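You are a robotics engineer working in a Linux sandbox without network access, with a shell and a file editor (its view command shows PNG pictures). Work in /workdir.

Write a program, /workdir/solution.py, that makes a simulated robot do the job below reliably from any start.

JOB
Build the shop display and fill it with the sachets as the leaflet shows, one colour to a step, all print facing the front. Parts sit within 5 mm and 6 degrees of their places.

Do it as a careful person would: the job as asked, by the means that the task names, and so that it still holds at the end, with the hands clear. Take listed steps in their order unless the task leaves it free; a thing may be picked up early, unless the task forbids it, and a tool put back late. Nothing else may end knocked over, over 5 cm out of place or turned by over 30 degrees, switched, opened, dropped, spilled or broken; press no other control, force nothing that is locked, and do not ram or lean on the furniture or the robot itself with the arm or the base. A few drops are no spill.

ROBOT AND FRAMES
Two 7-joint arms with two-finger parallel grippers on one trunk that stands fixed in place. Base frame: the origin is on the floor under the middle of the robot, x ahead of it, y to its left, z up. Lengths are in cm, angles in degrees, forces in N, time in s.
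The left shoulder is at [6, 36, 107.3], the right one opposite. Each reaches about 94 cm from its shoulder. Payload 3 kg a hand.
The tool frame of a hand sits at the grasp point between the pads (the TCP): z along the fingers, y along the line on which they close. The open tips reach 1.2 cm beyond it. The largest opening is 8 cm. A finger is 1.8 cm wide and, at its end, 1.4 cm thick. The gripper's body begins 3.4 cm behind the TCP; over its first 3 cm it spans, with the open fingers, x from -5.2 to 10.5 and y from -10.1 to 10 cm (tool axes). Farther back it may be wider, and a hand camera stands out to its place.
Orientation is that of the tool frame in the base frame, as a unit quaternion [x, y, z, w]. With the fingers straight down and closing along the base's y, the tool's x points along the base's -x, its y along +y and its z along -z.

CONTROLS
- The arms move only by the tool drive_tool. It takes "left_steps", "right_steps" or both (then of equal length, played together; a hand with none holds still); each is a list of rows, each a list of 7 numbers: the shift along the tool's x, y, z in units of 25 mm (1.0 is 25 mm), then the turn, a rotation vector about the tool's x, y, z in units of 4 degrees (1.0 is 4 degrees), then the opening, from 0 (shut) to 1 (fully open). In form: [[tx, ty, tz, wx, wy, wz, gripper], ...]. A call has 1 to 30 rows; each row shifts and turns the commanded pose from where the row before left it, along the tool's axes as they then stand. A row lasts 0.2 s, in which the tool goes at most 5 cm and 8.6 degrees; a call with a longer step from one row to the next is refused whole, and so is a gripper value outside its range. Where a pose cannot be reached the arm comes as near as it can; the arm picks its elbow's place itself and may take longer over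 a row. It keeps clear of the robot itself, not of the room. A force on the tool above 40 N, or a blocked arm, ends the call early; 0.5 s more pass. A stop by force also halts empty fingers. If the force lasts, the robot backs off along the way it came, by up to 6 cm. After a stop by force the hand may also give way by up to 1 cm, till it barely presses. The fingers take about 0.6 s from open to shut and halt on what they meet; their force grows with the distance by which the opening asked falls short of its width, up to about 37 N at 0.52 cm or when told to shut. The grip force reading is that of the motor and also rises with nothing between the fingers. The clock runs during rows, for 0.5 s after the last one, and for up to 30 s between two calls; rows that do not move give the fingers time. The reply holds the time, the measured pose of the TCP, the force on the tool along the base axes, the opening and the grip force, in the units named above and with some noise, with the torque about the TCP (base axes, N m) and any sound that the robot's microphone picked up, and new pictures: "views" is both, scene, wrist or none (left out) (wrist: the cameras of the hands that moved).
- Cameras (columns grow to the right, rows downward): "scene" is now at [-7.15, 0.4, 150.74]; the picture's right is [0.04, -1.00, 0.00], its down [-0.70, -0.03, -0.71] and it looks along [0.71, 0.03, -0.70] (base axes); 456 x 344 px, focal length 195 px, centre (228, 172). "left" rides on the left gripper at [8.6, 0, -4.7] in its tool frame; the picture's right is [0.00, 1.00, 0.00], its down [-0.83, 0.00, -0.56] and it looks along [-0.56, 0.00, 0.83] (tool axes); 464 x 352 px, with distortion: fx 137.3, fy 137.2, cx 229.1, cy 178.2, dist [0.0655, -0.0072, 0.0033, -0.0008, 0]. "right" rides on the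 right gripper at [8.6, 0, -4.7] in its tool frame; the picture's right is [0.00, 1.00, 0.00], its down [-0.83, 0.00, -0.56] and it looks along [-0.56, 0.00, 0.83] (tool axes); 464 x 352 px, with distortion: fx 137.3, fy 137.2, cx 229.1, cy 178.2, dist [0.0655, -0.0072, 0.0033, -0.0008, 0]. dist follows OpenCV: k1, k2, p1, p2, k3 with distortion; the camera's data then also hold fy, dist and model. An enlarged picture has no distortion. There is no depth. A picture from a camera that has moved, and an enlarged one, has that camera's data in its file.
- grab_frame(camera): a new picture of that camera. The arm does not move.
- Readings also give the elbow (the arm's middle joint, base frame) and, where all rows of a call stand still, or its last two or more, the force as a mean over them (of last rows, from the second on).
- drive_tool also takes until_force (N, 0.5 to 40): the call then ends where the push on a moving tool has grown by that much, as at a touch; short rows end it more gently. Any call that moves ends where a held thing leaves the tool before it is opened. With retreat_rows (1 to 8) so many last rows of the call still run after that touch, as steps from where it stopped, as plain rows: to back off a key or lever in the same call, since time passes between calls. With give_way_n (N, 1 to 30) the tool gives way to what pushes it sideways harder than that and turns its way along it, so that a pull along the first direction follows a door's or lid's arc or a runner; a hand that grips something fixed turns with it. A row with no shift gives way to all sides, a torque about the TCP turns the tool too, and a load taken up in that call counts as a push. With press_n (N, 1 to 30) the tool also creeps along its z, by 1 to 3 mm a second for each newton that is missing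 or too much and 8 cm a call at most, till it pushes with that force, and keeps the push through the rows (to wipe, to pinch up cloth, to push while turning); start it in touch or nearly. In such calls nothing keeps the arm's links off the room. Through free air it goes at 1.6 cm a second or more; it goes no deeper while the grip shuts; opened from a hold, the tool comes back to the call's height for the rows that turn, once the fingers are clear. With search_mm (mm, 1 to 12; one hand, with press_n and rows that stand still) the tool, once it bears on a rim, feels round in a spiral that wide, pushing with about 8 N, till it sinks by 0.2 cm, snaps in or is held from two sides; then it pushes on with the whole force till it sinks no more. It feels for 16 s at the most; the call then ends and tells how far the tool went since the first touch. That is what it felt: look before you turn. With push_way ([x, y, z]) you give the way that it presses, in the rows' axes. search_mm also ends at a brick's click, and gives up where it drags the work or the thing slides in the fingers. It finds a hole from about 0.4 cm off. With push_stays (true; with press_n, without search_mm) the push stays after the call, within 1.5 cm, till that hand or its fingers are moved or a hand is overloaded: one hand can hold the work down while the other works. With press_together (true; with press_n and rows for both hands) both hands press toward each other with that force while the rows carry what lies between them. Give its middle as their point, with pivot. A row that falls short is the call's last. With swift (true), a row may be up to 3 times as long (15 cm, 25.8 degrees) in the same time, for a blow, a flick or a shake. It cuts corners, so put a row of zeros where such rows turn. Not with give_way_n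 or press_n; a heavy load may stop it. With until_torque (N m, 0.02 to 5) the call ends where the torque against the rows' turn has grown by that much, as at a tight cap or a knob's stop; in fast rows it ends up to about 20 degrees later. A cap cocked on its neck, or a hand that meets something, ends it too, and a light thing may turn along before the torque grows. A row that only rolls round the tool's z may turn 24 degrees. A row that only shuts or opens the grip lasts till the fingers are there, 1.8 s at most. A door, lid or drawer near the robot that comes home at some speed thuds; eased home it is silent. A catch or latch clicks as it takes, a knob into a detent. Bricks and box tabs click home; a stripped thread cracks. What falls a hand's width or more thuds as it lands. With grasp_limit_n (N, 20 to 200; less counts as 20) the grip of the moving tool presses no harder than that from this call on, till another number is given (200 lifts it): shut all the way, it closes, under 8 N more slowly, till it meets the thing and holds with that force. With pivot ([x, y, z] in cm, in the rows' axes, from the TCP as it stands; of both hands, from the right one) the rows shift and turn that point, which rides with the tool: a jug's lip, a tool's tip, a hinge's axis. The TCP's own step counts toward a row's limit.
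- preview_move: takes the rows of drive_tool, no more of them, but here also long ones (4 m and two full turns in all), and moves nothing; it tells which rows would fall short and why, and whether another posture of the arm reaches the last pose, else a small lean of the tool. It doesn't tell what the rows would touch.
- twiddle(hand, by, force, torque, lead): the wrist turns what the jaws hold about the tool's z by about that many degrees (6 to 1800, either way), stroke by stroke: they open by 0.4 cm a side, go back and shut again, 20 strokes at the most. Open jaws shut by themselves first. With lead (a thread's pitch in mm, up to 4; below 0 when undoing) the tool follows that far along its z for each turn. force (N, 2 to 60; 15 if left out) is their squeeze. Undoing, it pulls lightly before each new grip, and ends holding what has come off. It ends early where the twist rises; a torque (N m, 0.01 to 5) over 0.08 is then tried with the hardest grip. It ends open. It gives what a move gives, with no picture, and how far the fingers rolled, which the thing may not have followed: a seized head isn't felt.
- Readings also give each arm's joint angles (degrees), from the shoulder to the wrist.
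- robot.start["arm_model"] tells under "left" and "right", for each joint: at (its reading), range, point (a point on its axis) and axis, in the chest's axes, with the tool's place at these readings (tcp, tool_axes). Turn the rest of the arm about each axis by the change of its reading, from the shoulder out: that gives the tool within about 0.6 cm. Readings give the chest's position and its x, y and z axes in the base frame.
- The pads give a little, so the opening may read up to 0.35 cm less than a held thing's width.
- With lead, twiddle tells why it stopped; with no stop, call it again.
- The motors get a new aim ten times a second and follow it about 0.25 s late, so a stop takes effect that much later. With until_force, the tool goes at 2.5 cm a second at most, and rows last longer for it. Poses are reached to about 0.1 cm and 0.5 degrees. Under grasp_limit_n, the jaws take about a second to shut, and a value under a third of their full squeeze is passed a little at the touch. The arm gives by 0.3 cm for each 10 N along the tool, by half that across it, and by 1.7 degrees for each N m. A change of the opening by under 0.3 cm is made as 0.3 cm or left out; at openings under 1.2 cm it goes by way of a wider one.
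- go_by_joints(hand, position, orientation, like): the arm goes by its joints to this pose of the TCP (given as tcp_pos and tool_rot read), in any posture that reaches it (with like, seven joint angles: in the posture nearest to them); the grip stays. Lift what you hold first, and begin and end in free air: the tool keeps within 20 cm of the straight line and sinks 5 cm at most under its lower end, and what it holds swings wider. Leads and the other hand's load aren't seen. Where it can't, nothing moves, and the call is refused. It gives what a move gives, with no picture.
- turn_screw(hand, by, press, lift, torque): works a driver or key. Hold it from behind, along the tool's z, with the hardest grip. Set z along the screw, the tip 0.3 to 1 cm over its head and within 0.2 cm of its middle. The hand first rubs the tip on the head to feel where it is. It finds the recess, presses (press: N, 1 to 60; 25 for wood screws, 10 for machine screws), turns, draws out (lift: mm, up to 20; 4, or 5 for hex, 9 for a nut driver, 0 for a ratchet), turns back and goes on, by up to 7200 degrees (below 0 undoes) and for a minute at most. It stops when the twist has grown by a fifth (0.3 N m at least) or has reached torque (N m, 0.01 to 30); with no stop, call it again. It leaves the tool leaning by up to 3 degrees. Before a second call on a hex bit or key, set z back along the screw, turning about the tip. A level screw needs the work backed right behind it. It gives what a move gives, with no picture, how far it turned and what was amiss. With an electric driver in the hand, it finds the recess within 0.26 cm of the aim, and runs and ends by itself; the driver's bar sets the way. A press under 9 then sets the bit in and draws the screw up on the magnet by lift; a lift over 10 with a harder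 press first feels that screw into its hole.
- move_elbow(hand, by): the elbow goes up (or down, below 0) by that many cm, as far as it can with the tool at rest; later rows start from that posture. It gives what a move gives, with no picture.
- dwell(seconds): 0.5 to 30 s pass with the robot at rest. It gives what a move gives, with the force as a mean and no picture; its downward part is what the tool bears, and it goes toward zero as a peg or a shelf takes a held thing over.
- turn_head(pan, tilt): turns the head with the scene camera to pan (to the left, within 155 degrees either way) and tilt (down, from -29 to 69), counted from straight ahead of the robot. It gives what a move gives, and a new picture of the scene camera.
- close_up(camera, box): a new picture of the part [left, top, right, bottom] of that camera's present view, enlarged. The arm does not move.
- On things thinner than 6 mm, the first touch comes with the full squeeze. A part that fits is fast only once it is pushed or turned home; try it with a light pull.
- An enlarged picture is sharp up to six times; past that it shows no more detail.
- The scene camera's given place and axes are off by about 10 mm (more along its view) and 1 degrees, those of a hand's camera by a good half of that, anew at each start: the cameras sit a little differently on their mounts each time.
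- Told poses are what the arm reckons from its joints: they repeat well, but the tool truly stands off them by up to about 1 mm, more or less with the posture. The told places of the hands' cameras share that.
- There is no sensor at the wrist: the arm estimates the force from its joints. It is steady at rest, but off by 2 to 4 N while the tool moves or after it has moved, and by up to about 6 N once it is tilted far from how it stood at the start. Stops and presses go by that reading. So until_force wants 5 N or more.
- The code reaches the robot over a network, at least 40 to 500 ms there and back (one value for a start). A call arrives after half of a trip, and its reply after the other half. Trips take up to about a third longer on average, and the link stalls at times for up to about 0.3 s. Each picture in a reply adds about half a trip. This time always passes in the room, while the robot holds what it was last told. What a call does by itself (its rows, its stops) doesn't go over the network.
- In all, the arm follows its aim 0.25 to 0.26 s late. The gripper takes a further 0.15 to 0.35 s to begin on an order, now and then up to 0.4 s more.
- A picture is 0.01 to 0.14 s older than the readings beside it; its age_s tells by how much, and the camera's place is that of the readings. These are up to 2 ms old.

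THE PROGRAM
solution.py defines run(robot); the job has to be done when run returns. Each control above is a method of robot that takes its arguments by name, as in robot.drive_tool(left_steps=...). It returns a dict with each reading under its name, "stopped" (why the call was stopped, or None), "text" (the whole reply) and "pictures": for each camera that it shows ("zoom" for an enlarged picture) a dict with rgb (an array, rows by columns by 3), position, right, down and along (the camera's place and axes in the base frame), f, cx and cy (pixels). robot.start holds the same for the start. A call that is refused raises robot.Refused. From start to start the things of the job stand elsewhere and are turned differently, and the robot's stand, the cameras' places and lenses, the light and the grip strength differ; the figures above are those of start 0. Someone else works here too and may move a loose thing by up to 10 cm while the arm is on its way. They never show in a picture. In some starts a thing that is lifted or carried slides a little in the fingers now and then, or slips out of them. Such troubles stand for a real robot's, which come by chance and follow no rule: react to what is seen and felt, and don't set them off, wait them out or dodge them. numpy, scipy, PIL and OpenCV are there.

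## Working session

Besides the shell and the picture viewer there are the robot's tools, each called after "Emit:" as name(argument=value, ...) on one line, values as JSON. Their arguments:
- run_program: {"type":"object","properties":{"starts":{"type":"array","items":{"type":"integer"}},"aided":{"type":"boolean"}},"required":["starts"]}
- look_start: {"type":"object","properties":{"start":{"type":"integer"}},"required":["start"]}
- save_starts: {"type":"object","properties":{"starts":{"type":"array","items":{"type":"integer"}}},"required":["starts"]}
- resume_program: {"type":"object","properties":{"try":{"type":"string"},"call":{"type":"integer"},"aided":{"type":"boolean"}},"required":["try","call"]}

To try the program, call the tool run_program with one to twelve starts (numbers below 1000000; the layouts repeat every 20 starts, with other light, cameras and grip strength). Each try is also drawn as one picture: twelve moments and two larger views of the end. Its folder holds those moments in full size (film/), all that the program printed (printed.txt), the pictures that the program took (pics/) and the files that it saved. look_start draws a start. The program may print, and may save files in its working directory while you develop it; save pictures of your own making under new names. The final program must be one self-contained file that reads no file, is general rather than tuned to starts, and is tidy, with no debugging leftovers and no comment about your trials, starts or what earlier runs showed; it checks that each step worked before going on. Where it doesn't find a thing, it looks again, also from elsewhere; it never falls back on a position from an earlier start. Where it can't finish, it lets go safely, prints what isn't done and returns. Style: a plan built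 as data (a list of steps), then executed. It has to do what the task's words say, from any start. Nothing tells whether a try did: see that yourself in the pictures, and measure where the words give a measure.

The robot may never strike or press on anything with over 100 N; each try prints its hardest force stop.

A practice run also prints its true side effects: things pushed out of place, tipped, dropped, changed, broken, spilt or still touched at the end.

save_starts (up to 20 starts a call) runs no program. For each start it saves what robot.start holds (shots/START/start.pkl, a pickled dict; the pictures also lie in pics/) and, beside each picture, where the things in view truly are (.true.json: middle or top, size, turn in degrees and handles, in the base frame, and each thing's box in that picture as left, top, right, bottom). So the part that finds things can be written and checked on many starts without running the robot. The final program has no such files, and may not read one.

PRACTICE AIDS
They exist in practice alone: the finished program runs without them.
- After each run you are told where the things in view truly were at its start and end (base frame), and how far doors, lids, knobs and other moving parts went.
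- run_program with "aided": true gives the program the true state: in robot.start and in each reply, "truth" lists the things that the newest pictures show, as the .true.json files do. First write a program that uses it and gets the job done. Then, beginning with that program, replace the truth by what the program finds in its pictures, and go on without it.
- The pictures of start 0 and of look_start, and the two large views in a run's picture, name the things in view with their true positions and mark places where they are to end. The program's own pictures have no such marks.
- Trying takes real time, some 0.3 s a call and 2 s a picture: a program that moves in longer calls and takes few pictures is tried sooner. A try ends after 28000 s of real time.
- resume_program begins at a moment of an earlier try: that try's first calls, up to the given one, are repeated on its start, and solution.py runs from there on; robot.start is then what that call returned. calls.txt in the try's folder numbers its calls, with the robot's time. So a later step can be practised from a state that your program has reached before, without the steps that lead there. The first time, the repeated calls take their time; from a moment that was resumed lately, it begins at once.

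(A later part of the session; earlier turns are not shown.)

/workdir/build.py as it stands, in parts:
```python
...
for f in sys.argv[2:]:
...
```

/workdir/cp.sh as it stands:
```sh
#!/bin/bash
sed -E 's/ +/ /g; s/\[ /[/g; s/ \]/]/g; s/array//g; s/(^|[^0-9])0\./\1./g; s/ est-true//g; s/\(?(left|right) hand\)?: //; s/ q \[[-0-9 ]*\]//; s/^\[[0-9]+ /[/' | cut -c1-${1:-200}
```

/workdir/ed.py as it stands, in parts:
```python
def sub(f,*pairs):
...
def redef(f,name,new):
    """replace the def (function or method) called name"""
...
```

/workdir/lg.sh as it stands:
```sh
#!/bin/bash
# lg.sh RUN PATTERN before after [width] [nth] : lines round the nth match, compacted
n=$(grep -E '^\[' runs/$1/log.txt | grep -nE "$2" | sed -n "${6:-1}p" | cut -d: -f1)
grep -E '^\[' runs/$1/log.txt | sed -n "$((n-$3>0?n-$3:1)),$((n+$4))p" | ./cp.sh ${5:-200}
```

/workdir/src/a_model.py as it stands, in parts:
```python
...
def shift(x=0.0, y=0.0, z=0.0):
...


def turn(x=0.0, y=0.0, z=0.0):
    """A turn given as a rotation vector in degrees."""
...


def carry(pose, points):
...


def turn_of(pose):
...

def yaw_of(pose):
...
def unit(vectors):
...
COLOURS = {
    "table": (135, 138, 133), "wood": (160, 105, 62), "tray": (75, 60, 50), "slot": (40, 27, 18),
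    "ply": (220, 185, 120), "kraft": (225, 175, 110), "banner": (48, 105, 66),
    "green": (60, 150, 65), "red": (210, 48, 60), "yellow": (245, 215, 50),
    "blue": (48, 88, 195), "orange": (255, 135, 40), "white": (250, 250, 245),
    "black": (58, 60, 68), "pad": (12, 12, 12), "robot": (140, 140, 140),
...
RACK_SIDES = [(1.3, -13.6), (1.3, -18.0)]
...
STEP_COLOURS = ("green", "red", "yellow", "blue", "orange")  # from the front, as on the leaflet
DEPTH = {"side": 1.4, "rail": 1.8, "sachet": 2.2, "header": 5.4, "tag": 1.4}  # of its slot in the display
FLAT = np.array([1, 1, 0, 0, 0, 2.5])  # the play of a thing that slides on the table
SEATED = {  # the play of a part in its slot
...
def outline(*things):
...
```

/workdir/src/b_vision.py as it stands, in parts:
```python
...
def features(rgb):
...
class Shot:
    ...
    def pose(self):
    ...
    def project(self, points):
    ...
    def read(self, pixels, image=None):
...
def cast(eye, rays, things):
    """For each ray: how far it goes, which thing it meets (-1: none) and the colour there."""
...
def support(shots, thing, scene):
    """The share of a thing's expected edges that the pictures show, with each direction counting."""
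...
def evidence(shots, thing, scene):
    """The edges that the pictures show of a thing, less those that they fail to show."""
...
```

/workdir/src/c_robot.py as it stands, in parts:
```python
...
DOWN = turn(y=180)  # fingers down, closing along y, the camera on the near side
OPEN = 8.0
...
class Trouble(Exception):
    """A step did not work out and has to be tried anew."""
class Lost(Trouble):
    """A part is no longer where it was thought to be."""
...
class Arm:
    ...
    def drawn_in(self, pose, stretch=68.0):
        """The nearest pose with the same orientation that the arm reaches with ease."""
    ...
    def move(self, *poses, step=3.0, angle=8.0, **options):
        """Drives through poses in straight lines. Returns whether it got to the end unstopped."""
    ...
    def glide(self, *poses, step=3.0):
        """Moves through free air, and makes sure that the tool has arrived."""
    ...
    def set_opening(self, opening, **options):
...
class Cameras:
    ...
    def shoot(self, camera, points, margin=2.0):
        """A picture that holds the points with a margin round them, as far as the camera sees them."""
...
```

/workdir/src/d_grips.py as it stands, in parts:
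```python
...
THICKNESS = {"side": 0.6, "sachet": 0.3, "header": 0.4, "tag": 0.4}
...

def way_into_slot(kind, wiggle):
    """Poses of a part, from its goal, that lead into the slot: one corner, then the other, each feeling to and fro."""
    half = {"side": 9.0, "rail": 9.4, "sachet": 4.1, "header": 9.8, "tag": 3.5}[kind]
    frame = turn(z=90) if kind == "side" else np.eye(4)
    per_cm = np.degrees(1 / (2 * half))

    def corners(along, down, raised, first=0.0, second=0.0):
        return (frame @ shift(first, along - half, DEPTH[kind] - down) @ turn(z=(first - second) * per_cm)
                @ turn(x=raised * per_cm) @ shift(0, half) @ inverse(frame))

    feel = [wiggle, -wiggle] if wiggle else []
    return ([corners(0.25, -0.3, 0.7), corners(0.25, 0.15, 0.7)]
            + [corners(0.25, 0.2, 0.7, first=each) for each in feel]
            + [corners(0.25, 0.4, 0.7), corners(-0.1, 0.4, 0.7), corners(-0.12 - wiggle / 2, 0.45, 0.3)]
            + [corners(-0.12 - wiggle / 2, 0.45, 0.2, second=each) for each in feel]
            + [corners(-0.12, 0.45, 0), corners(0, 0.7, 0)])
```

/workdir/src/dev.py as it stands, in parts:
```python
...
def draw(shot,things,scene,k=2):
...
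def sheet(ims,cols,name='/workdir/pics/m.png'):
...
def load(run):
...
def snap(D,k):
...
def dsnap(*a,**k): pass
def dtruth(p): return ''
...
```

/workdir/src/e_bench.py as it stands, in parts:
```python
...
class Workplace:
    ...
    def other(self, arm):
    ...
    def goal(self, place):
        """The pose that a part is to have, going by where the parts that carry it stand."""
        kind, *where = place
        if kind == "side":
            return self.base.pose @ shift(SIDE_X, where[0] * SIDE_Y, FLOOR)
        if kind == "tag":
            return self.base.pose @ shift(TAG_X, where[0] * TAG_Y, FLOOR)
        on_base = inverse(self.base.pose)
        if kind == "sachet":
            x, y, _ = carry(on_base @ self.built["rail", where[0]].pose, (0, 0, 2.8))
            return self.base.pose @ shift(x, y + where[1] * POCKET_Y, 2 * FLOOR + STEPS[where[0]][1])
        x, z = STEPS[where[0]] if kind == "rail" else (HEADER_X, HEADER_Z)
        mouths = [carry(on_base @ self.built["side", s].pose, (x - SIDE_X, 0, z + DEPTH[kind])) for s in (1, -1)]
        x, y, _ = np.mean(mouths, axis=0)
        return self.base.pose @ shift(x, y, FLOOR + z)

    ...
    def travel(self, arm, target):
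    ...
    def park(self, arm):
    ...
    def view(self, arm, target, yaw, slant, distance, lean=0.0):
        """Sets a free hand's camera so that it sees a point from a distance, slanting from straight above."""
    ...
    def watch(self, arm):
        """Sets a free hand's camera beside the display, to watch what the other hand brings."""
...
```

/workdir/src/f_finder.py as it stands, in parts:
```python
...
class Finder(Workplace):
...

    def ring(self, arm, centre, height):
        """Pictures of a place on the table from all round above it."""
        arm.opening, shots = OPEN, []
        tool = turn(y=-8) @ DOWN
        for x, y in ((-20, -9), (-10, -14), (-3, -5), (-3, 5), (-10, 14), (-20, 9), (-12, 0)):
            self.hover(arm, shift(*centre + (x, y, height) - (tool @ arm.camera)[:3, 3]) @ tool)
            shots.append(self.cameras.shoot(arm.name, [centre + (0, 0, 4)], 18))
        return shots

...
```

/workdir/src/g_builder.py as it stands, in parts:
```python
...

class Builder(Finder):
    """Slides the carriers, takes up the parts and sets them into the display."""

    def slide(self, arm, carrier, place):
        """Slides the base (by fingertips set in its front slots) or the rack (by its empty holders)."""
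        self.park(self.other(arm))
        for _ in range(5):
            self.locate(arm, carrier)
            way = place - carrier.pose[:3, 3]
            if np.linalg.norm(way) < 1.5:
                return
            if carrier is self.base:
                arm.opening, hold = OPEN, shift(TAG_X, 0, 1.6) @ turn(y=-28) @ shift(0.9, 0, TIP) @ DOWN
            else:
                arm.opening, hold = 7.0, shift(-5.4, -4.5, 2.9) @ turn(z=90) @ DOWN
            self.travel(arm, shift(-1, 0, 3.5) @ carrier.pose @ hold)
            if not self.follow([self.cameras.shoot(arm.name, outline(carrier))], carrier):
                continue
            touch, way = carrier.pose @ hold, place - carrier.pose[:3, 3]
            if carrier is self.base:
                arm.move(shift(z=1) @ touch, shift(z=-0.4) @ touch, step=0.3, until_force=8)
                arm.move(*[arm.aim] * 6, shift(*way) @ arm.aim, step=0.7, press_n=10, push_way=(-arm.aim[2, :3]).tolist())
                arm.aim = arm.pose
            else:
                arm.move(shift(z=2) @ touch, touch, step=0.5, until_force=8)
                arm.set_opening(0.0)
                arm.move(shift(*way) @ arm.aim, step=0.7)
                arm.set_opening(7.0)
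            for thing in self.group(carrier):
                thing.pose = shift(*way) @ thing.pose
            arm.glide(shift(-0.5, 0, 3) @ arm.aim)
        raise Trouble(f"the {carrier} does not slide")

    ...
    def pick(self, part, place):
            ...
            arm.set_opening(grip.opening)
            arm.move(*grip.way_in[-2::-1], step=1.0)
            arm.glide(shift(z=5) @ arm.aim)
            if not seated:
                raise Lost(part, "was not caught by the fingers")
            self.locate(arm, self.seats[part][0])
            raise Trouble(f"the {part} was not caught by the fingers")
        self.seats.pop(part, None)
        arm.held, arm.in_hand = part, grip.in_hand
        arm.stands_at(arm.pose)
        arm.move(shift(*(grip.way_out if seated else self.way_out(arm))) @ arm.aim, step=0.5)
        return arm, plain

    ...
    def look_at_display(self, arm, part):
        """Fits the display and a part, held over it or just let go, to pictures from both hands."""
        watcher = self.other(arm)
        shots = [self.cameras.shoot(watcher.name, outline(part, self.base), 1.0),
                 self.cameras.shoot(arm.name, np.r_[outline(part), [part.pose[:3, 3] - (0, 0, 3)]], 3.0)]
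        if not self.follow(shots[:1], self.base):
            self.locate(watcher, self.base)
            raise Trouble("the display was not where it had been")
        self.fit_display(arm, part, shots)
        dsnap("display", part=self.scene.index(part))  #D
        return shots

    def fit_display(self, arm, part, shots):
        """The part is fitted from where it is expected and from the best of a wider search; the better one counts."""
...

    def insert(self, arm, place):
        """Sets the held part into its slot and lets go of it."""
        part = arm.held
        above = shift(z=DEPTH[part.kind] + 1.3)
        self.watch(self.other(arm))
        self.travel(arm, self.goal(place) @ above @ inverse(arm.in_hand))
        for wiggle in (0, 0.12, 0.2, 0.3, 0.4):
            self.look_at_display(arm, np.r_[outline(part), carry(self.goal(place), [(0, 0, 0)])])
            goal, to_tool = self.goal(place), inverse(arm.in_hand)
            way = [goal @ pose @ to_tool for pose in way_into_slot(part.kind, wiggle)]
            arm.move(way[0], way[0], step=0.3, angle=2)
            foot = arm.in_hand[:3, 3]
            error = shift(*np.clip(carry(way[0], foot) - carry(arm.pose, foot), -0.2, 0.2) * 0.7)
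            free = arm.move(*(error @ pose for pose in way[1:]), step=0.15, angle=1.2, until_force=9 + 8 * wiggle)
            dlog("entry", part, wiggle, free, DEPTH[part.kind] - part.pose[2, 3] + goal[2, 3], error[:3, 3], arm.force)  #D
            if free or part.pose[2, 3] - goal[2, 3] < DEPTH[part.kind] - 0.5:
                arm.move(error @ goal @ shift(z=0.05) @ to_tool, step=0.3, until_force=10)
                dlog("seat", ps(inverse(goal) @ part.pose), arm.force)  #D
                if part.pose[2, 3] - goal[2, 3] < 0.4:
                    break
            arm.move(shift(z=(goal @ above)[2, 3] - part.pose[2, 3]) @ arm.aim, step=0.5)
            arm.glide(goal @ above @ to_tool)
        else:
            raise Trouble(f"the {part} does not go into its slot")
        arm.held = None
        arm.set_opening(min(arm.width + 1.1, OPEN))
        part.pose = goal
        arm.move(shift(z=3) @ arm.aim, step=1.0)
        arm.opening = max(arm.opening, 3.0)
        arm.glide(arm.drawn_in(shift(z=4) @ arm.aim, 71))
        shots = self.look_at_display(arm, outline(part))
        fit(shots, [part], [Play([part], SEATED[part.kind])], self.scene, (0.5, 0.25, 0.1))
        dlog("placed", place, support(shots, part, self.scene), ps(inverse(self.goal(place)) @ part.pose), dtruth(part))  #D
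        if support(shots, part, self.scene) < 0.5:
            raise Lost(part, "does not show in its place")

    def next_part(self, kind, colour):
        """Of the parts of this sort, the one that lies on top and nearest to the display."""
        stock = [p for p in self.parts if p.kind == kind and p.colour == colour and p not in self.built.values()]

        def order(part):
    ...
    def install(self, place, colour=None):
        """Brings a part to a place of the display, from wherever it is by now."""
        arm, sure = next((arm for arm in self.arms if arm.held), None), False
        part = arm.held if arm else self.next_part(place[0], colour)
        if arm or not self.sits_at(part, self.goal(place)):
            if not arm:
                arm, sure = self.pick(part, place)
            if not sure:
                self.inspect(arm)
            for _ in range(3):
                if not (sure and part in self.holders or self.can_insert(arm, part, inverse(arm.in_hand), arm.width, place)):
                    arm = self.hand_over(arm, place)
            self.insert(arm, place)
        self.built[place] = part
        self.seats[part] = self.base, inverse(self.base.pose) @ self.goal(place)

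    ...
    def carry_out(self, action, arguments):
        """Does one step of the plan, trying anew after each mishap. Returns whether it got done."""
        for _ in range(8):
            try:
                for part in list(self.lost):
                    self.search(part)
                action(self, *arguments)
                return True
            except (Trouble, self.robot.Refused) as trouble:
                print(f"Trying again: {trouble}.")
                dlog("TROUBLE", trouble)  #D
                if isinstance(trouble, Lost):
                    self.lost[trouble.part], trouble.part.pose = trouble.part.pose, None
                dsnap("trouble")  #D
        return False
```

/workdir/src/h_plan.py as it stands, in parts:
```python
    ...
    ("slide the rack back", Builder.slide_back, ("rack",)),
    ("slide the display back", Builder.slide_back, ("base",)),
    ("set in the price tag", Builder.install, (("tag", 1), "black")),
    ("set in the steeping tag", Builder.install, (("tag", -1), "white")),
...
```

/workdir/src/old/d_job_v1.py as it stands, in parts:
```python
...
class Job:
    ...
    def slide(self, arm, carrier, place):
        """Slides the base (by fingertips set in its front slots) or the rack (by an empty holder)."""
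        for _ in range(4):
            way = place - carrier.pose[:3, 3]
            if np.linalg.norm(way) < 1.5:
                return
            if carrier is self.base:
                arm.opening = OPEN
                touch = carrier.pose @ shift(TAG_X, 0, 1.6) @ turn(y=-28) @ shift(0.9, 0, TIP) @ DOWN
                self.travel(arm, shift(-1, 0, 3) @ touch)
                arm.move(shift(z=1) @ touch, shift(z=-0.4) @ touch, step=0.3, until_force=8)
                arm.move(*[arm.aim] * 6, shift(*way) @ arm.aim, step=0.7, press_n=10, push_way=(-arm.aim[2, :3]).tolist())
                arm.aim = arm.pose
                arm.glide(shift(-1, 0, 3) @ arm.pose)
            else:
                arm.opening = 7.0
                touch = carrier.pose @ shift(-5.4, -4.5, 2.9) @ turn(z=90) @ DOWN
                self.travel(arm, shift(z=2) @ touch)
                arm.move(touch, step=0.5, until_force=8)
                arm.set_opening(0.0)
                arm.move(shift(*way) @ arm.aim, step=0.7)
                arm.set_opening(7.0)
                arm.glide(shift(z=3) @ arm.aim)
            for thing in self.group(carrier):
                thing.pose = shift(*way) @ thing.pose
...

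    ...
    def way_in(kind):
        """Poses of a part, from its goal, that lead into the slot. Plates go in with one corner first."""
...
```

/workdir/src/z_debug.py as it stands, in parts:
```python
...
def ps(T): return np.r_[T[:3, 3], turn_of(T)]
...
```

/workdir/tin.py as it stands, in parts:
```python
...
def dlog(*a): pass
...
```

```bash
cd /workdir && cat > e1.py <<'E'
exec(open('ed.py').read())
sub('a_model.py','''DEPTH = {"side": 1.4, "rail": 1.8, "sachet": 2.2, "header": 5.4, "tag": 1.4}  # of its slot in the display
''','''MOUTHS = {  # how far over its place a part meets each rim that it has to pass
    "side": (1.4,), "rail": (1.8,), "sachet": (2.2,), "header": (5.4, 3.4, 2.0), "tag": (1.4,),
}
''')
sub('e_bench.py','z + DEPTH[kind])','z + MOUTHS[kind][0])')
redef('d_grips.py','way_into_slot','''
def way_into_slot(kind, wiggle):
    """Poses of a part, from its goal, that lead into the slot: one corner, then the other, each feeling to and fro."""
    half = {"side": 9.0, "rail": 9.4, "sachet": 4.1, "header": 9.4, "tag": 3.5}[kind]
    frame = turn(z=90) if kind == "side" else np.eye(4)
    per_cm = np.degrees(1 / (2 * half))

    def corners(along, down, raised, first=0.0, second=0.0):
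        return (frame @ shift(first, along - half, -down) @ turn(z=(first - second) * per_cm)
                @ turn(x=raised * per_cm) @ shift(0, half) @ inverse(frame))

    feel, back = [wiggle, -wiggle] if wiggle else [], -0.1 - wiggle / 2
    way = ([corners(0.25, -0.3, 0.7), corners(0.25, 0.15, 0.7)]
           + [corners(0.25, 0.2, 0.7, first=each) for each in feel]
           + [corners(0.25, 0.4, 0.7), corners(back, 0.4, 0.7), corners(back, 0.45, 0.3)]
           + [corners(back, 0.45, 0.2, second=each) for each in feel]
           + [corners(-0.1, 0.45, 0), corners(0, 0.7, 0)])
    return [shift(z=mouth) @ pose for mouth in MOUTHS[kind] for pose in way]
''')
sub('g_builder.py',
'arm.opening, hold = 7.0, shift(-5.4, -4.5, 2.9) @ turn(z=90) @ DOWN','arm.opening, hold = 3.0, shift(-4, RACK_SIDES[0][1], 2.1) @ DOWN',
'arm.set_opening(7.0)','arm.set_opening(3.0)',
'(by its empty holders)','(by an empty holder)',
'''        arm.held, arm.in_hand = part, grip.in_hand
''','''        miss = inverse(arm.pose) @ grip.way_in[-1]
        arm.held, arm.in_hand = part, shift(miss[0, 3], 0, miss[2, 3]) @ turn(y=turn_of(miss)[1]) @ grip.in_hand
''',
'outline(part, self.base), 1.0)','outline(part, self.base), 2.5)',
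'''            self.insert(arm, place)
''','''            self.insert(arm, place)
            self.let_go(arm, place)
''')
redef('g_builder.py','insert','''
    def insert(self, arm, place):
        """Feels the held part into its slot, down to the floor of that."""
        part = arm.held
        above = shift(z=MOUTHS[part.kind][0] + 1.3)
        self.watch(self.other(arm))
        self.travel(arm, self.goal(place) @ above @ inverse(arm.in_hand))
        for wiggle in (0, 0.12, 0.2, 0.3, 0.4):
            self.look_at_display(arm, part)
            goal, to_tool = self.goal(place), inverse(arm.in_hand)
            way = [goal @ pose @ to_tool for pose in way_into_slot(part.kind, wiggle)]
            arm.move(way[0], way[0], step=0.3, angle=2)
            foot = arm.in_hand[:3, 3]
            error = shift(*np.clip(carry(way[0], foot) - carry(arm.pose, foot), -0.2, 0.2) * 0.7)
            free = arm.move(*(error @ pose for pose in way[1:]), step=0.15, angle=1.2, until_force=9 + 8 * wiggle)
            dlog("entry", part, wiggle, free, part.pose[2, 3] - goal[2, 3], error[:3, 3], arm.force)  #D
            if free or part.pose[2, 3] - goal[2, 3] < MOUTHS[part.kind][-1] - 0.5:
                arm.move(error @ goal @ shift(z=-0.2) @ to_tool, step=0.25, until_force=12)
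                dlog("seat", ps(inverse(goal) @ part.pose), arm.force)  #D
                if part.pose[2, 3] - goal[2, 3] < 0.4:
                    return
            arm.move(shift(z=(goal @ above)[2, 3] - part.pose[2, 3]) @ arm.aim, step=0.5)
            arm.glide(goal @ above @ to_tool)
        raise Trouble(f"the {part} does not go into its slot")

    def let_go(self, arm, place):
        """Opens the hand, takes it up and checks that the part stands in its place."""
        part, arm.held, width = arm.held, None, arm.width
        if part.kind == "sachet":  # it comes to rest upright between the barely opened fingers
            arm.set_opening(THICKNESS["sachet"] + 0.2)
        arm.set_opening(min(width + 1.1, OPEN))
        part.pose = self.goal(place)
        arm.move(shift(z=3) @ arm.aim, step=1.0)
        arm.opening = max(arm.opening, 3.0)
        arm.move(*[arm.drawn_in(shift(z=4) @ arm.aim, 71)] * 2)
        shots = self.look_at_display(arm, part)
        dlog("placed", place, support(shots, part, self.scene), evidence(shots, part, self.scene), ps(inverse(self.goal(place)) @ part.pose), dtruth(part))  #D
        if support(shots, part, self.scene) < 0.5:
            part.pose = self.goal(place)
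            shots = self.front_views(arm)
            self.fit_display(arm, part, shots)
            dsnap("front", part=self.scene.index(part))  #D
            if support(shots, part, self.scene) < 0.5:
                raise Lost(part, "does not show in its place")
''')
sub('f_finder.py','''    def ring(self''','''    def front_views(self, arm):
        """Pictures of the display from the front left and the front right."""
        self.park(self.other(arm))
        shots = []
        for yaw in (35, -25):
            self.view(arm, carry(self.base.pose, (0, 0, 10)), yaw_of(self.base.pose) - yaw * arm.side, 52, 36, 15)
            shots.append(self.cameras.shoot(arm.name, np.r_[outline(self.base), carry(self.base.pose, [(6, 0, 24)])]))
        return shots

    def ring(self''')
sub('h_plan.py','''    ("slide the display back", Builder.slide_back, ("base",)),
''','')
E
python3 e1.py && grep -n DEPTH src/[a-y]_*.py; sed -i 's/for _ in range(8):/for _ in range(TRIES):/' src/g_builder.py && sed -i 's/^class Builder(Finder):/TRIES = 3\n\n\nclass Builder(Finder):/' src/g_builder.py && python3 build.py dev
```

```text
1799 lines
```

Emit:
run_program(starts=[18,13], aided=true)

```text
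start 18: the program ran to its end; ended at 222 s after 101 calls; force stops 0; side effects: none; picture: runs/018_start18/film.png
truly, at the start (base frame, cm): display base middle [80.9, -6.5, 73.0], turned -90.0 degrees; stepped side middle [76.3, -45.3, 79.0], turned -90.0 degrees; stepped side middle [76.3, -49.7, 79.0], turned -90.0 degrees; pocket rail middle [84.9, 30.3, 74.0], turned 0.0 degrees; pocket rail middle [84.9, 25.3, 74.0], turned 0.0 degrees; pocket rail middle [84.9, 20.3, 74.0], turned 0.0 degrees; pocket rail middle [85.0, 15.3, 74.0], turned 0.0 degrees; pocket rail middle [85.0, 10.3, 74.0], turned 0.0 degrees; moringa sachet middle [78.3, -36.4, 77.8], turned -90.0 degrees; moringa sachet middle [71.1, -27.0, 77.8], turned -90.0 degrees; roselle sachet middle [81.9, -36.4, 77.8], turned -90.0 degrees; roselle sachet middle [74.7, -27.0, 77.8], turned -90.0 degrees; lemongrass sachet middle [67.5, -27.0, 77.8], turned -90.0 degrees; lemongrass sachet middle [74.7, -36.4, 77.8], turned -90.0 degrees; blue pea sachet middle [71.1, -36.4, 77.8], turned -90.0 degrees; blue pea sachet middle [81.9, -27.0, 77.8], turned -90.0 degrees
truly, at the end (base frame, cm): display base middle [65.5, -6.8, 73.0], turned -90.0 degrees; stepped side middle [66.8, 3.1, 79.7], turned -90.0 degrees; stepped side middle [85.9, -58.2, 79.0], turned -80.0 degrees; pocket rail middle [84.9, 30.3, 74.0], turned 0.0 degrees; pocket rail middle [84.9, 25.3, 74.0], turned 0.0 degrees; pocket rail middle [84.9, 20.3, 74.0], turned 0.0 degrees; pocket rail middle [85.0, 15.3, 74.0], turned 0.0 degrees; pocket rail middle [85.0, 10.3, 74.0], turned 0.0 degrees; moringa sachet middle [85.5, -44.3, 77.8], turned -80.0 degrees; moringa sachet middle [76.8, -36.2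, 77.8], turned -80.0 degrees; roselle sachet middle [89.0, -43.7, 77.8], turned -80.0 degrees; roselle sachet middle [80.4, -35.6, 77.8], turned -80.0 degrees; lemongrass sachet middle [74.2, -36.7, 77.8], turned -80.0 degrees; lemongrass sachet middle [81.9, -44.8, 77.8], turned -80.0 degrees; blue pea sachet middle [79.3, -45.3, 77.8], turned -80.0 degrees; blue pea sachet middle [87.5, -34.4, 77.8], turned -80.0 degrees
Trying again: the right hand does not reach its place.
Trying again: the right hand does not reach its place.
Trying again: the right hand does not reach its place.
Not done: set in the right side; set in rail 1; set in rail 2; set in rail 3; set in rail 4; set in rail 5; set in the left green sachet; set in the right green sachet; set in the left red sachet; set in the right red sachet; set in the left yellow sachet; set in the right yellow sachet; set in the left blue sachet; set in the right blue sachet; set in the left orange sachet; set in the right orange sachet; draw the header within reach; set in the header; slide the rack back; set in the price tag; set in the steeping tag; take the hands clear

start 13: the program ran to its end; ended at 785 s after 345 calls; force stops 0; side effects: none; picture: runs/018_start13/film.png
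truly, at the start (base frame, cm): display base middle [77.4, 3.5, 73.0], turned -95.0 degrees; stepped side middle [71.3, -35.3, 79.0], turned -90.0 degrees; stepped side middle [71.3, -39.7, 79.0], turned -90.0 degrees; pocket rail middle [69.8, 46.0, 73.1], turned -178.0 degrees; pocket rail middle [78.3, 36.0, 74.0], turned 0.0 degrees; pocket rail middle [78.3, 31.0, 74.0], turned 0.0 degrees; pocket rail middle [78.3, 26.0, 74.0], turned 0.0 degrees; pocket rail middle [78.3, 21.0, 74.0], turned 0.0 degrees; moringa sachet middle [73.3, -26.4, 77.8], turned -90.0 degrees; moringa sachet middle [66.1, -17.0, 77.8], turned -90.0 degrees; roselle sachet middle [76.9, -26.4, 77.8], turned -90.0 degrees; roselle sachet middle [69.7, -17.0, 77.8], turned -90.0 degrees; lemongrass sachet middle [62.5, -17.0, 77.8], turned -90.0 degrees; lemongrass sachet middle [69.7, -26.4, 77.8], turned -90.0 degrees; blue pea sachet middle [66.1, -26.4, 77.8], turned -90.0 degrees; blue pea sachet middle [76.9, -17.0, 77.8], turned -90.0 degrees
truly, at the end (base frame, cm): display base middle [60.7, 3.3, 73.0], turned -94.0 degrees; stepped side middle [62.8, 13.1, 79.0], turned -94.0 degrees; stepped side middle [61.7, -6.6, 79.0], turned -94.0 degrees; pocket rail middle [66.9, 3.0, 82.4], turned -93.0 degrees; pocket rail middle [63.9, 3.0, 80.8], turned 87.0 degrees; pocket rail middle [60.9, 3.2, 79.2], turned 87.0 degrees; pocket rail middle [57.9, 3.4, 77.6], turned 87.0 degrees; pocket rail middle [54.9, 3.6, 76.0], turned 87.0 degrees; moringa sachet middle [54.7, -1.1, 80.5], turned -93.0 degrees; moringa sachet middle [55.2, 8.2, 80.5], turned -93.0 degrees; roselle sachet middle [57.8, -1.4, 82.1], turned -93.0 degrees; roselle sachet middle [58.2, 7.9, 82.1], turned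 -93.0 degrees; lemongrass sachet middle [61.0, 7.7, 83.7], turned -93.0 degrees; lemongrass sachet middle [71.4, -26.4, 77.8], turned -89.0 degrees; blue pea sachet middle [68.7, -26.5, 77.8], turned -89.0 degrees; blue pea sachet middle [78.5, -16.9, 77.8], turned -89.0 degrees
Trying again: the yellow sachet was not caught by the fingers.
Trying again: the yellow sachet was not caught by the fingers.
Trying again: the yellow sachet was not caught by the fingers.
Not done: set in the right yellow sachet; set in the left blue sachet; set in the right blue sachet; set in the left orange sachet; set in the right orange sachet; draw the header within reach; set in the header; slide the rack back; set in the price tag; set in the steeping tag; take the hands clear
```

```bash
cd /workdir && ./lg.sh 018_start18 "STEP 7" 0 42 230
```

```text
[c51 s16] STEP 7 set in the left side
[c52 s17] mv l [51.14 11.42 98.41] err [.03 -. .05] .2 F [-2. . -.4] w 8.01
[c53 s17] mv r [79.5 -45.31 85.71] err [.08 -.04 .08] .3 F [-.6 -1.4 1.2] w 2.16
[c54 s17] follow rack [.81] [-.1 -.02 . . . -.13] 
[c54 s17] look side True .89 87.0 <side [-.04 -.01 .01] yaw -90.0 tilt 0>
[c55 s18] mv r [79.36 -45.28 85.71] err [.1 -.05 .07] .1 F [.7 .3 .4] w 2.16
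[c56 s18] mv r [79.36 -45.28 81.21] err [.02 -.01 -.03] .1 F [.1 .3 -1.1] w 2.16
[c57 s18] mv r [79.36 -45.28 81.21] err [.01 . -.04] .1 F [.1 .4 -1.1] w .57
[c58 s18] mv r [79.36 -45.27 83.41] err [.03 -.08 .] .1 F [-.7 -2.1 -.7] w .57
[c59 s18] mv r [70.06 2.96 83.86] err [.11 -.04 -.] .3 F [-1. -.6 .5] w .57
[c60 s18] mv r [70.06 2.96 83.86] err [.11 -.07 -.02] .3 F [-.8 -.6 -.3] w .57
[c62 s18] follow base [1.0] [.01 .02 . . . -.14] <base [-.05 -.04 .] yaw -90.0 tilt 0>
[c62 s18] inhand [-.25 -. -.41 -. 3.03 .] [-12, 19] [.42, .56] <side [.03 -.02 -.46] yaw -90.0 tilt 0> <base [-.11 -.01 .] yaw -90.0 tilt 0>
[c63 s19] mv r [69.87 3. 83.67] err [.04 -.02 -.] .4 F [-.8 -1.9 -1.] w .57
[c64 s19] mv r [69.72 3.04 82.44] err [.06 -.02 -.] .3 F [-.6 .2 2.4] w .57
[c64 s19] entry side 0 True .7 [-.04 .05 .01] [-.6 .2 2.4]
[c65 s19] mv r [69.72 3.04 81.54] err [.06 .06 .63] .8 F [-4. -1.6 13.7] w .57
[c65 s19] seat [.14 .07 .39 -.23 -.78 -.12] [-4. -1.6 13.7]
[c66 s19] mv r [69.72 3.04 81.54] err [.03 .07 .6] 1.2 F [-.6 -1.6 2.1] w 1.66
[c67 s19] mv r [69.72 3.04 84.54] err [.01 -.05 .02] .4 F [.2 -1.2 .2] w 1.66
[c68 s19] mv r [69.72 3.04 88.54] err [.02 -.01 -.01] .4 F [-.6 -2.5 .2] w 2.96
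[c70 s19] follow base [.95] [.08 .03 . . . -.14] <base [-.11 -.01 .] yaw -90.0 tilt 0>
[c70 s19] let go [.07 -.02 .05 -.29 .07 -.15] [-8, -5] [.29, .57] <side [.15 -.09 -.65] yaw -90.0 tilt 5> <base [-.05 -.03 .] yaw -90.0 tilt 0>
[c70 s20] placed ('side', 1) .43 6.85 [.02 -.01 .05 -.29 .07 -.2] <side [.15 -.09 -.65] yaw -90.0 tilt 5>
[c71 s20] mv l [52. 62. 104.] err [-.02 . .07] .2 F [-.9 -.3 .] w 8.01
[c72 s20] mv r [49.95 -17.76 101.82] err [.01 -. -.13] .3 F [-.3 -.5 .3] w 7.98
[c74 s20] mv r [48.23 1.13 101.82] err [.06 .01 -.07] .1 F [-1.4 -.7 1.2] w 7.98
[c75 s20] let go [.14 .02 .03 -.52 .01 -.19] [4, 17] [.47, .62] <side [.26 -.04 -.67] yaw -90.0 tilt 5> <base [.06 -.01 .] yaw -90.0 tilt 0>
[c75 s21] STEP 8 set in the right side
[c76 s22] mv l [51.25 11.46 127.41] err [.02 -.07 -.04] .3 F [-.7 .7 -.2] w 8.01
[c77 s22] mv r [79.37 -49.62 112.4] err [-31.08 50.74 -8.95] 24.9 F [-.5 -2.6 .2] w 2.18 EXTRA {'right hand out of reach, approached as far as the arm can': 'row 1 (row 1: the arm would meet the other arm; short by 1.1 cm and .0 d
[c78 s22] mv r [79.37 -49.62 85.71] err [-29.62 50.46 -8.95] 25.1 F [.1 .7 .8] w 2.18
[c79 s22] mv r [79.37 -49.62 85.71] err [-.13 -.08 .22] .4 F [-2.5 -1.2 1.1] w 2.18
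[c80 s22] mv r [79.37 -49.62 85.71] err [-.04 .02 .03] .4 F [.1 -1.6 -.6] w 2.18
[c81 s22] follow rack [.15, .14, .15] [.14 -1.51 . . . .17] 
[c81 s22] look side False .09 -68.66 <side [-9.63 8.54 .] yaw -80.0 tilt 4>
[c82 s23] mv r [68.74 -36.58 99.63] err [-.05 -.02 -.02] .4 F [1.3 -1.2 2.1] w 8.01
[c83 s23] follow rack [.03, .02, .14] [4.3 .07 . . . 6.39] 
[c84 s24] mv l [52. 62. 104.] err [.04 .06 .02] .2 F [-1.3 . .] w 8.01
[c85 s24] mv r [52. -62. 104.] err [.06 -.19 -.1] .5 F [-.3 -.5 -2.] w 8.01
[c86 s24] unwound right [-46.3 -1. 16.6 124.5 .4 56.7 -30.3]
[c88 s24] mv r [76.66 -48.98 99.63] err [.01 -.11 .08] .3 F [-.2 -1.9 -.5] w 8.01
[c89 s24] follow rack [.69, .69, .7] [.49 .04 . . . .33] 
```

View /workdir/runs/018_start18/film.png

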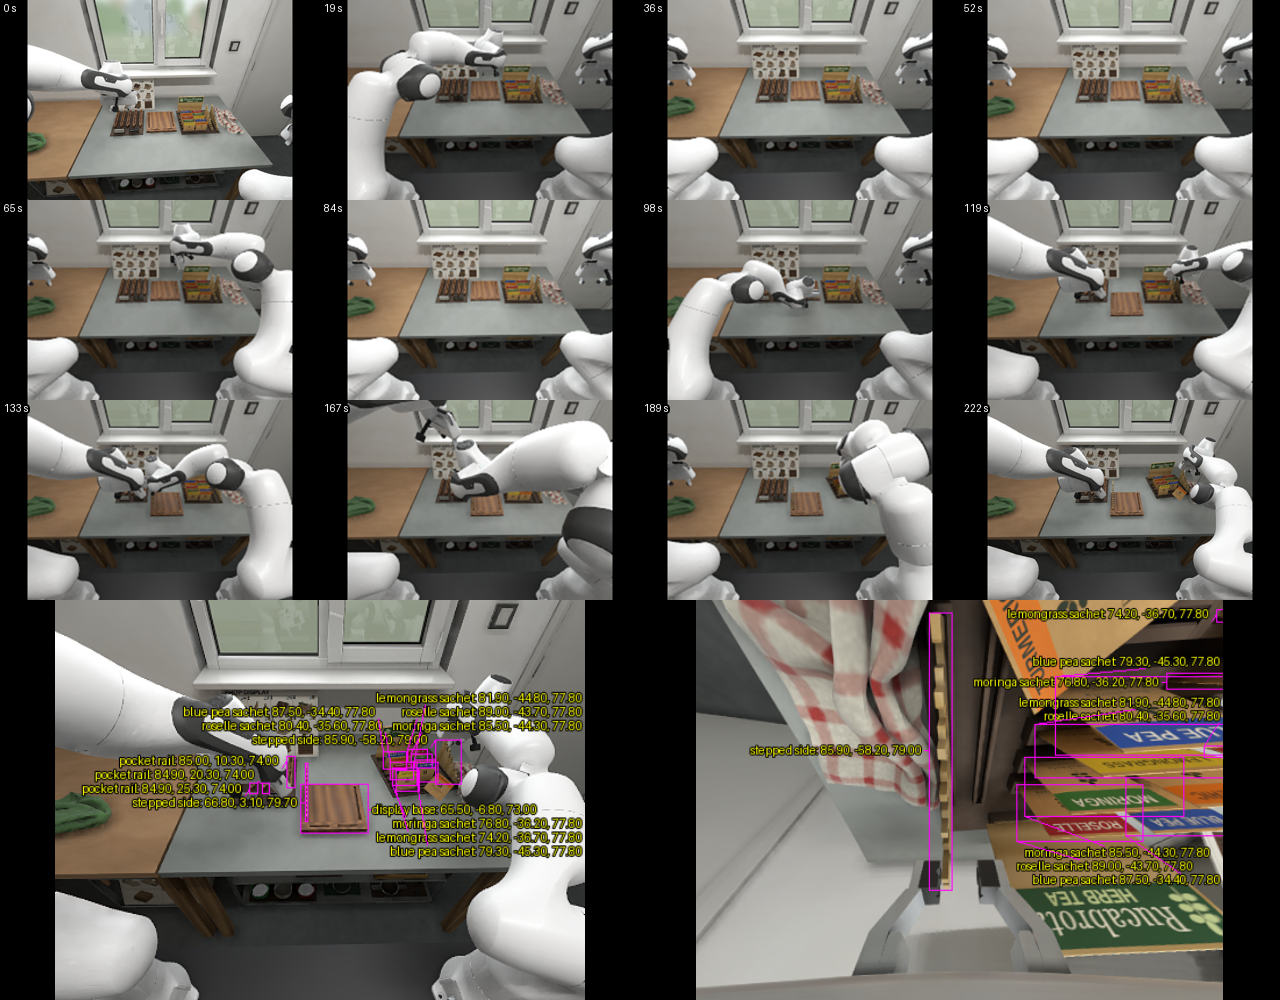

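```bash
cd /workdir && cat > t2.py <<'E'
exec(open('/workdir/src/dev.py').read())
D=load('018_start18'); shots,scene=snap(D,18); p=scene[D['snaps'][18]['part']]
p.pose=p.pose@inverse(shift(-.25,0,-.41)@turn(y=3.03))
ims=[draw(shots[0],[],scene,2.6)[100:800,150:950],draw(shots[0],[p],scene,2.6)[100:800,150:950]]
sheet(ims,2)
s=shots[0]
for name,P in (('side',carry(p.pose,[(0,.3,2),(4,.3,3),(-5,.3,1)])),('base',carry(scene[0].pose,[(0,0,2),(-4,-4,2),(-8,0,2)]))):
    print(name,s.read(s.project(P)[0][None],s.rgb)[0].tolist())
E
OMP_NUM_THREADS=1 python3 t2.py
```

```text
side [[100, 81, 48], [105, 85, 50], [92, 75, 48]]
base [[131, 97, 72], [119, 88, 63], [146, 108, 74]]
```

View /workdir/pics/m.png

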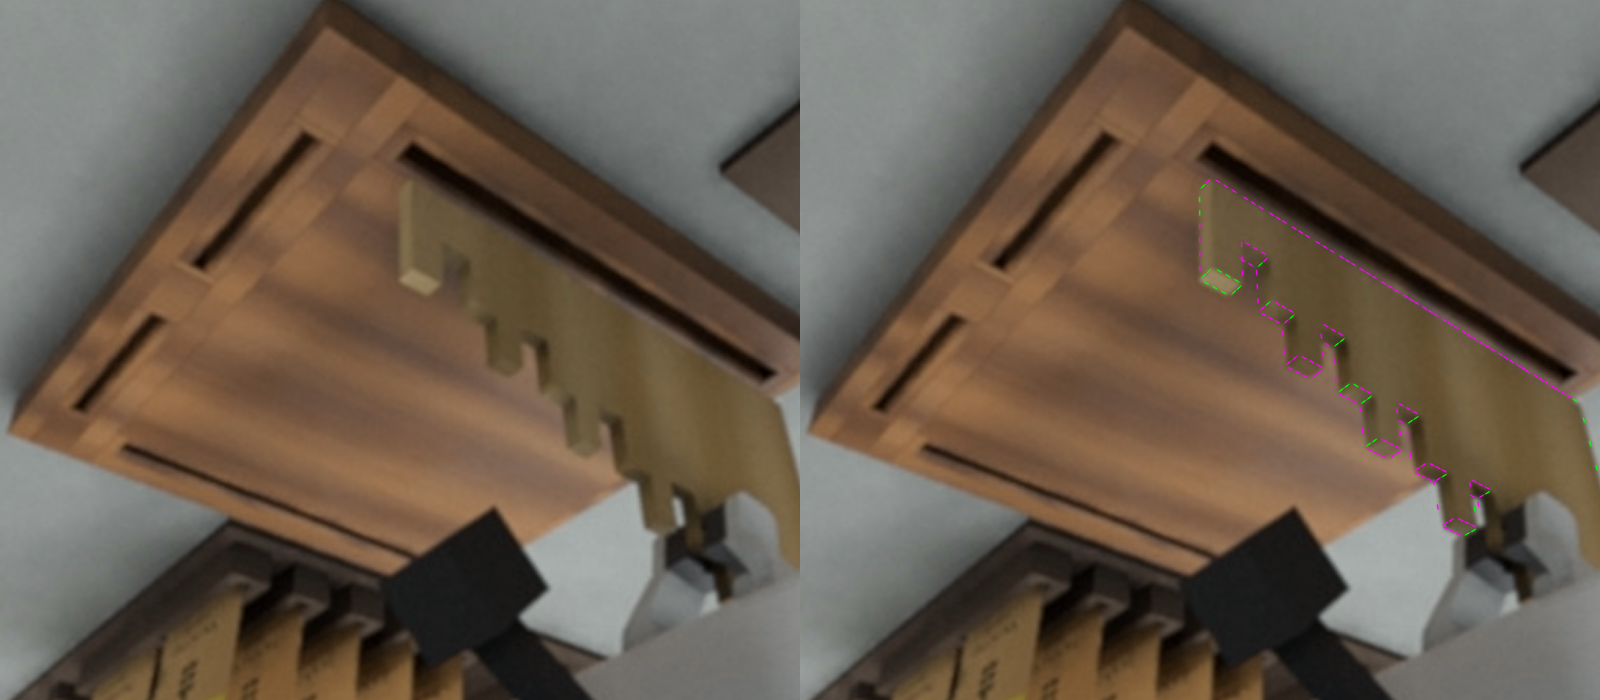

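```bash
cd /workdir && cat > t3.py <<'E'
exec(open('/workdir/src/dev.py').read())
names=list(COLOURS); C=np.array([COLOURS[n] for n in names],float)
print('model',{n:(features(COLOURS[n])-features(COLOURS['table'])) for n in ('wood','ply','kraft','tray')})
for r in sys.argv[1:]:
    D=load(r); acc={}
    for k,s in enumerate(D['snaps'][:70]):
        if s['tag']!='display': continue
        shots,scene=snap(D,k); sh=shots[0]; things=[t for t in scene if t.pose is not None]
        px=np.stack(np.meshgrid(np.arange(4,sh.rgb.shape[1],5),np.arange(4,sh.rgb.shape[0],5)),-1).reshape(-1,2).astype(float)
        rays=sh.rays(px); reach,met,col=cast(sh.pose[:3,3],rays,things+sh.robot_parts); v=sh.read(px[None])[0]
        ok=(met<len(things))&(reach<70); mat=(unit(col)@unit(C).T).argmax(1); top=col.sum(1)/C[mat].sum(1)>.9
        tab=np.median(v[ok&(met<0)],0)
        for i in np.flatnonzero(ok&(met>=0)):
            if names[mat[i]] in('wood','ply','kraft','tray'): acc.setdefault((things[met[i]].kind,bool(top[i])),[]).append(v[i]-tab)
    print(r,' '.join(f"{k[0]}{'^' if k[1] else '|'}{np.median(v,0)}".replace('0.','.').replace('  ',' ') for k,v in sorted(acc.items()) if len(v)>150 and k[0]!='tray'))
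E
OMP_NUM_THREADS=1 python3 t3.py 017_start1 017_start8 017_start4 017_start14 018_start18 018_start13; ./lg.sh 018_start13 "TROUBLE" 24 0 200
```

```text
model {'wood': array([-0.25,  0.81,  0.85], dtype=float32), 'ply': array([0.21, 0.37, 0.73], dtype=float32), 'kraft': array([0.18, 0.51, 0.79], dtype=float32), 'tray': array([-0.7 ,  0.42,  0.23], dtype=float32)}
017_start1 base|[-.85 .52 .42] base^[-.46 .64 .54] header|[-.3  .45 .73] rack|[-1.13 .35 .21] rack^[-1.04 .38 .24] rail|[-1.03 .73 .7 ] rail^[-.43 .59 .47] sachet|[-.42 .49 .74] sachet^[-.3  .48 .67] side|[-.47 .43 .67] side^[-.16 .35 .52]
017_start8 base|[-.83 .52 .42] base^[-.4  .62 .54] header|[-.34 .44 .72] rack|[-1.09 .33 .22] rack^[-.99 .35 .24] rail|[-.98 .7  .7 ] rail^[-.32 .61 .52] sachet|[-.36 .48 .77] sachet^[-.38 .58 .78] side|[-.43 .46 .71] side^[-.08 .33 .53]
017_start4 base|[-.86 .52 .43] base^[-.57 .65 .56] header|[-.14 .4  .67] rack|[-1.08 .33 .21] rack^[-.96 .36 .22] rail|[-1.01 .72 .72] rail^[-.54 .61 .5 ] sachet|[-.39 .49 .73] sachet^[-.41 .53 .73] side|[-.56 .44 .69] side^[-.22 .36 .57]
017_start14 base|[-.8  .5  .37] base^[-.5  .63 .54] header|[-.17 .41 .7 ] rack|[-.86 .31 .17] rack^[-.81 .34 .2 ] rail|[-.81 .67 .6 ] rail^[-.45 .61 .49] sachet|[-.17 .45 .68] sachet^[-.18 .43 .66] side|[-.46 .41 .64] side^[-.12 .36 .57]
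018_start18 base|[-.92 .53 .44] base^[-.37 .61 .51] rack|[-1.19 .35 .22] sachet|[-.46 .58 .84] side|[-.48 .4  .67]
018_start13 base|[-.91 .51 .41] base^[-.53 .62 .52] header|[-.35 .46 .76] rack|[-1.23 .34 .22] rack^[-1.08 .36 .24] rail|[-1.14 .71 .68] rail^[-.52 .59 .48] sachet|[-.54 .5  .75] side|[-.54 .44 .68] side^[-.2  .34 .52]
[c306 s68] entry yellow sachet 0 True 1.5 [.05 .04 -.05] [-.8 -.1 1.4]
[c307 s68] mv r [61.24 7.66 88.2] err [-.08 -.09 .22] .5 F [.5 -.8 5.1] w .14
[c307 s68] seat [.04 -. -.03 .31 -.33 .31] [.5 -.8 5.1]
[c308 s68] mv r [61.24 7.66 88.2] err [-.11 -.13 .06] .5 F [.2 -.1 1.] w .51
[c309 s68] mv r [61.24 7.66 88.2] err [-.11 -.13 .07] .5 F [.2 -.1 .9] w 1.22
[c310 s68] mv r [61.24 7.66 91.2] err [-.15 -.1 .03] .5 F [-1.5 -.1 1.2] w 1.22
[c311 s68] mv r [61.24 7.66 95.2] err [-.2 -.16 .01] .5 F [1.3 .7 1.3] w 3.01
[c313 s68] follow base [.86] [-.04 .29 . . . .02] <base [.16 -.16 .] yaw -94.0 tilt 0>
[c313 s68] let go [.01 -.04 .01 .01 -1.56 .03] [29, 26] [.95, .85] <sachet [.05 .06 -.08] yaw -93.0 tilt 2> <base [.18 -.12 .] yaw -94.0 tilt 0>
[c313 s69] placed ('sachet', 2, 1) .89 29.11 [-.02 -.03 .01 .01 -1.56 .16] <sachet [.05 .06 -.08] yaw -93.0 tilt 2>
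[c313 s69] STEP 19 set in the right yellow sachet
[c313 s70] sachet grip .33 2.0 1.9 2.0
[c314 s70] mv r [68.97 -26.55 87.08] err [-.03 -.12 .1] .2 F [.1 -.2 .9] w 1.9
[c315 s70] follow rack [.71, .71, .71] [.05 -.03 . . . .21] 
[c315 s70] look yellow sachet True .74 11.66 <sachet [-.03 -.18 -.01] yaw -90.0 tilt 5>
[c315 s71] sachet grip .37 2.0 3.6 2.0
[c316 s71] mv r [67.64 -26.59 86.95] err [.02 -.1 .05] .4 F [-.2 -.3 1.8] w 3.62
[c317 s71] mv r [69.44 -26.6 82.59] err [-.11 -.05 .04] .2 F [-4.6 -1.5 4.1] w 3.66
[c318 s71] mv r [69.44 -26.6 82.59] err [-.02 -.03 .23] .5 F [-1.7 . 5.3] w .82
[c319 s71] mv r [69.44 -26.6 82.59] err [-.03 -.03 .25] .5 F [-.1 .2 1.7] w 3.62
[c320 s71] mv r [67.64 -26.59 86.95] err [-.04 -.06 .03] .3 F [-1.1 .1 .9] w 3.62
[c321 s71] mv r [67.64 -26.59 91.95] err [-.06 -.05 .05] .3 F [.1 .4 .9] w 3.62
[c322 s71] mv r [63.64 -26.66 99.66] err [-.02 -.05 .03] .2 F [-.5 .2 1.9] w 8.0
[c323 s71] follow rack [.9] [.69 .08 . . . .1] 
[c323 s72] TROUBLE the yellow sachet was not caught by the fingers
```

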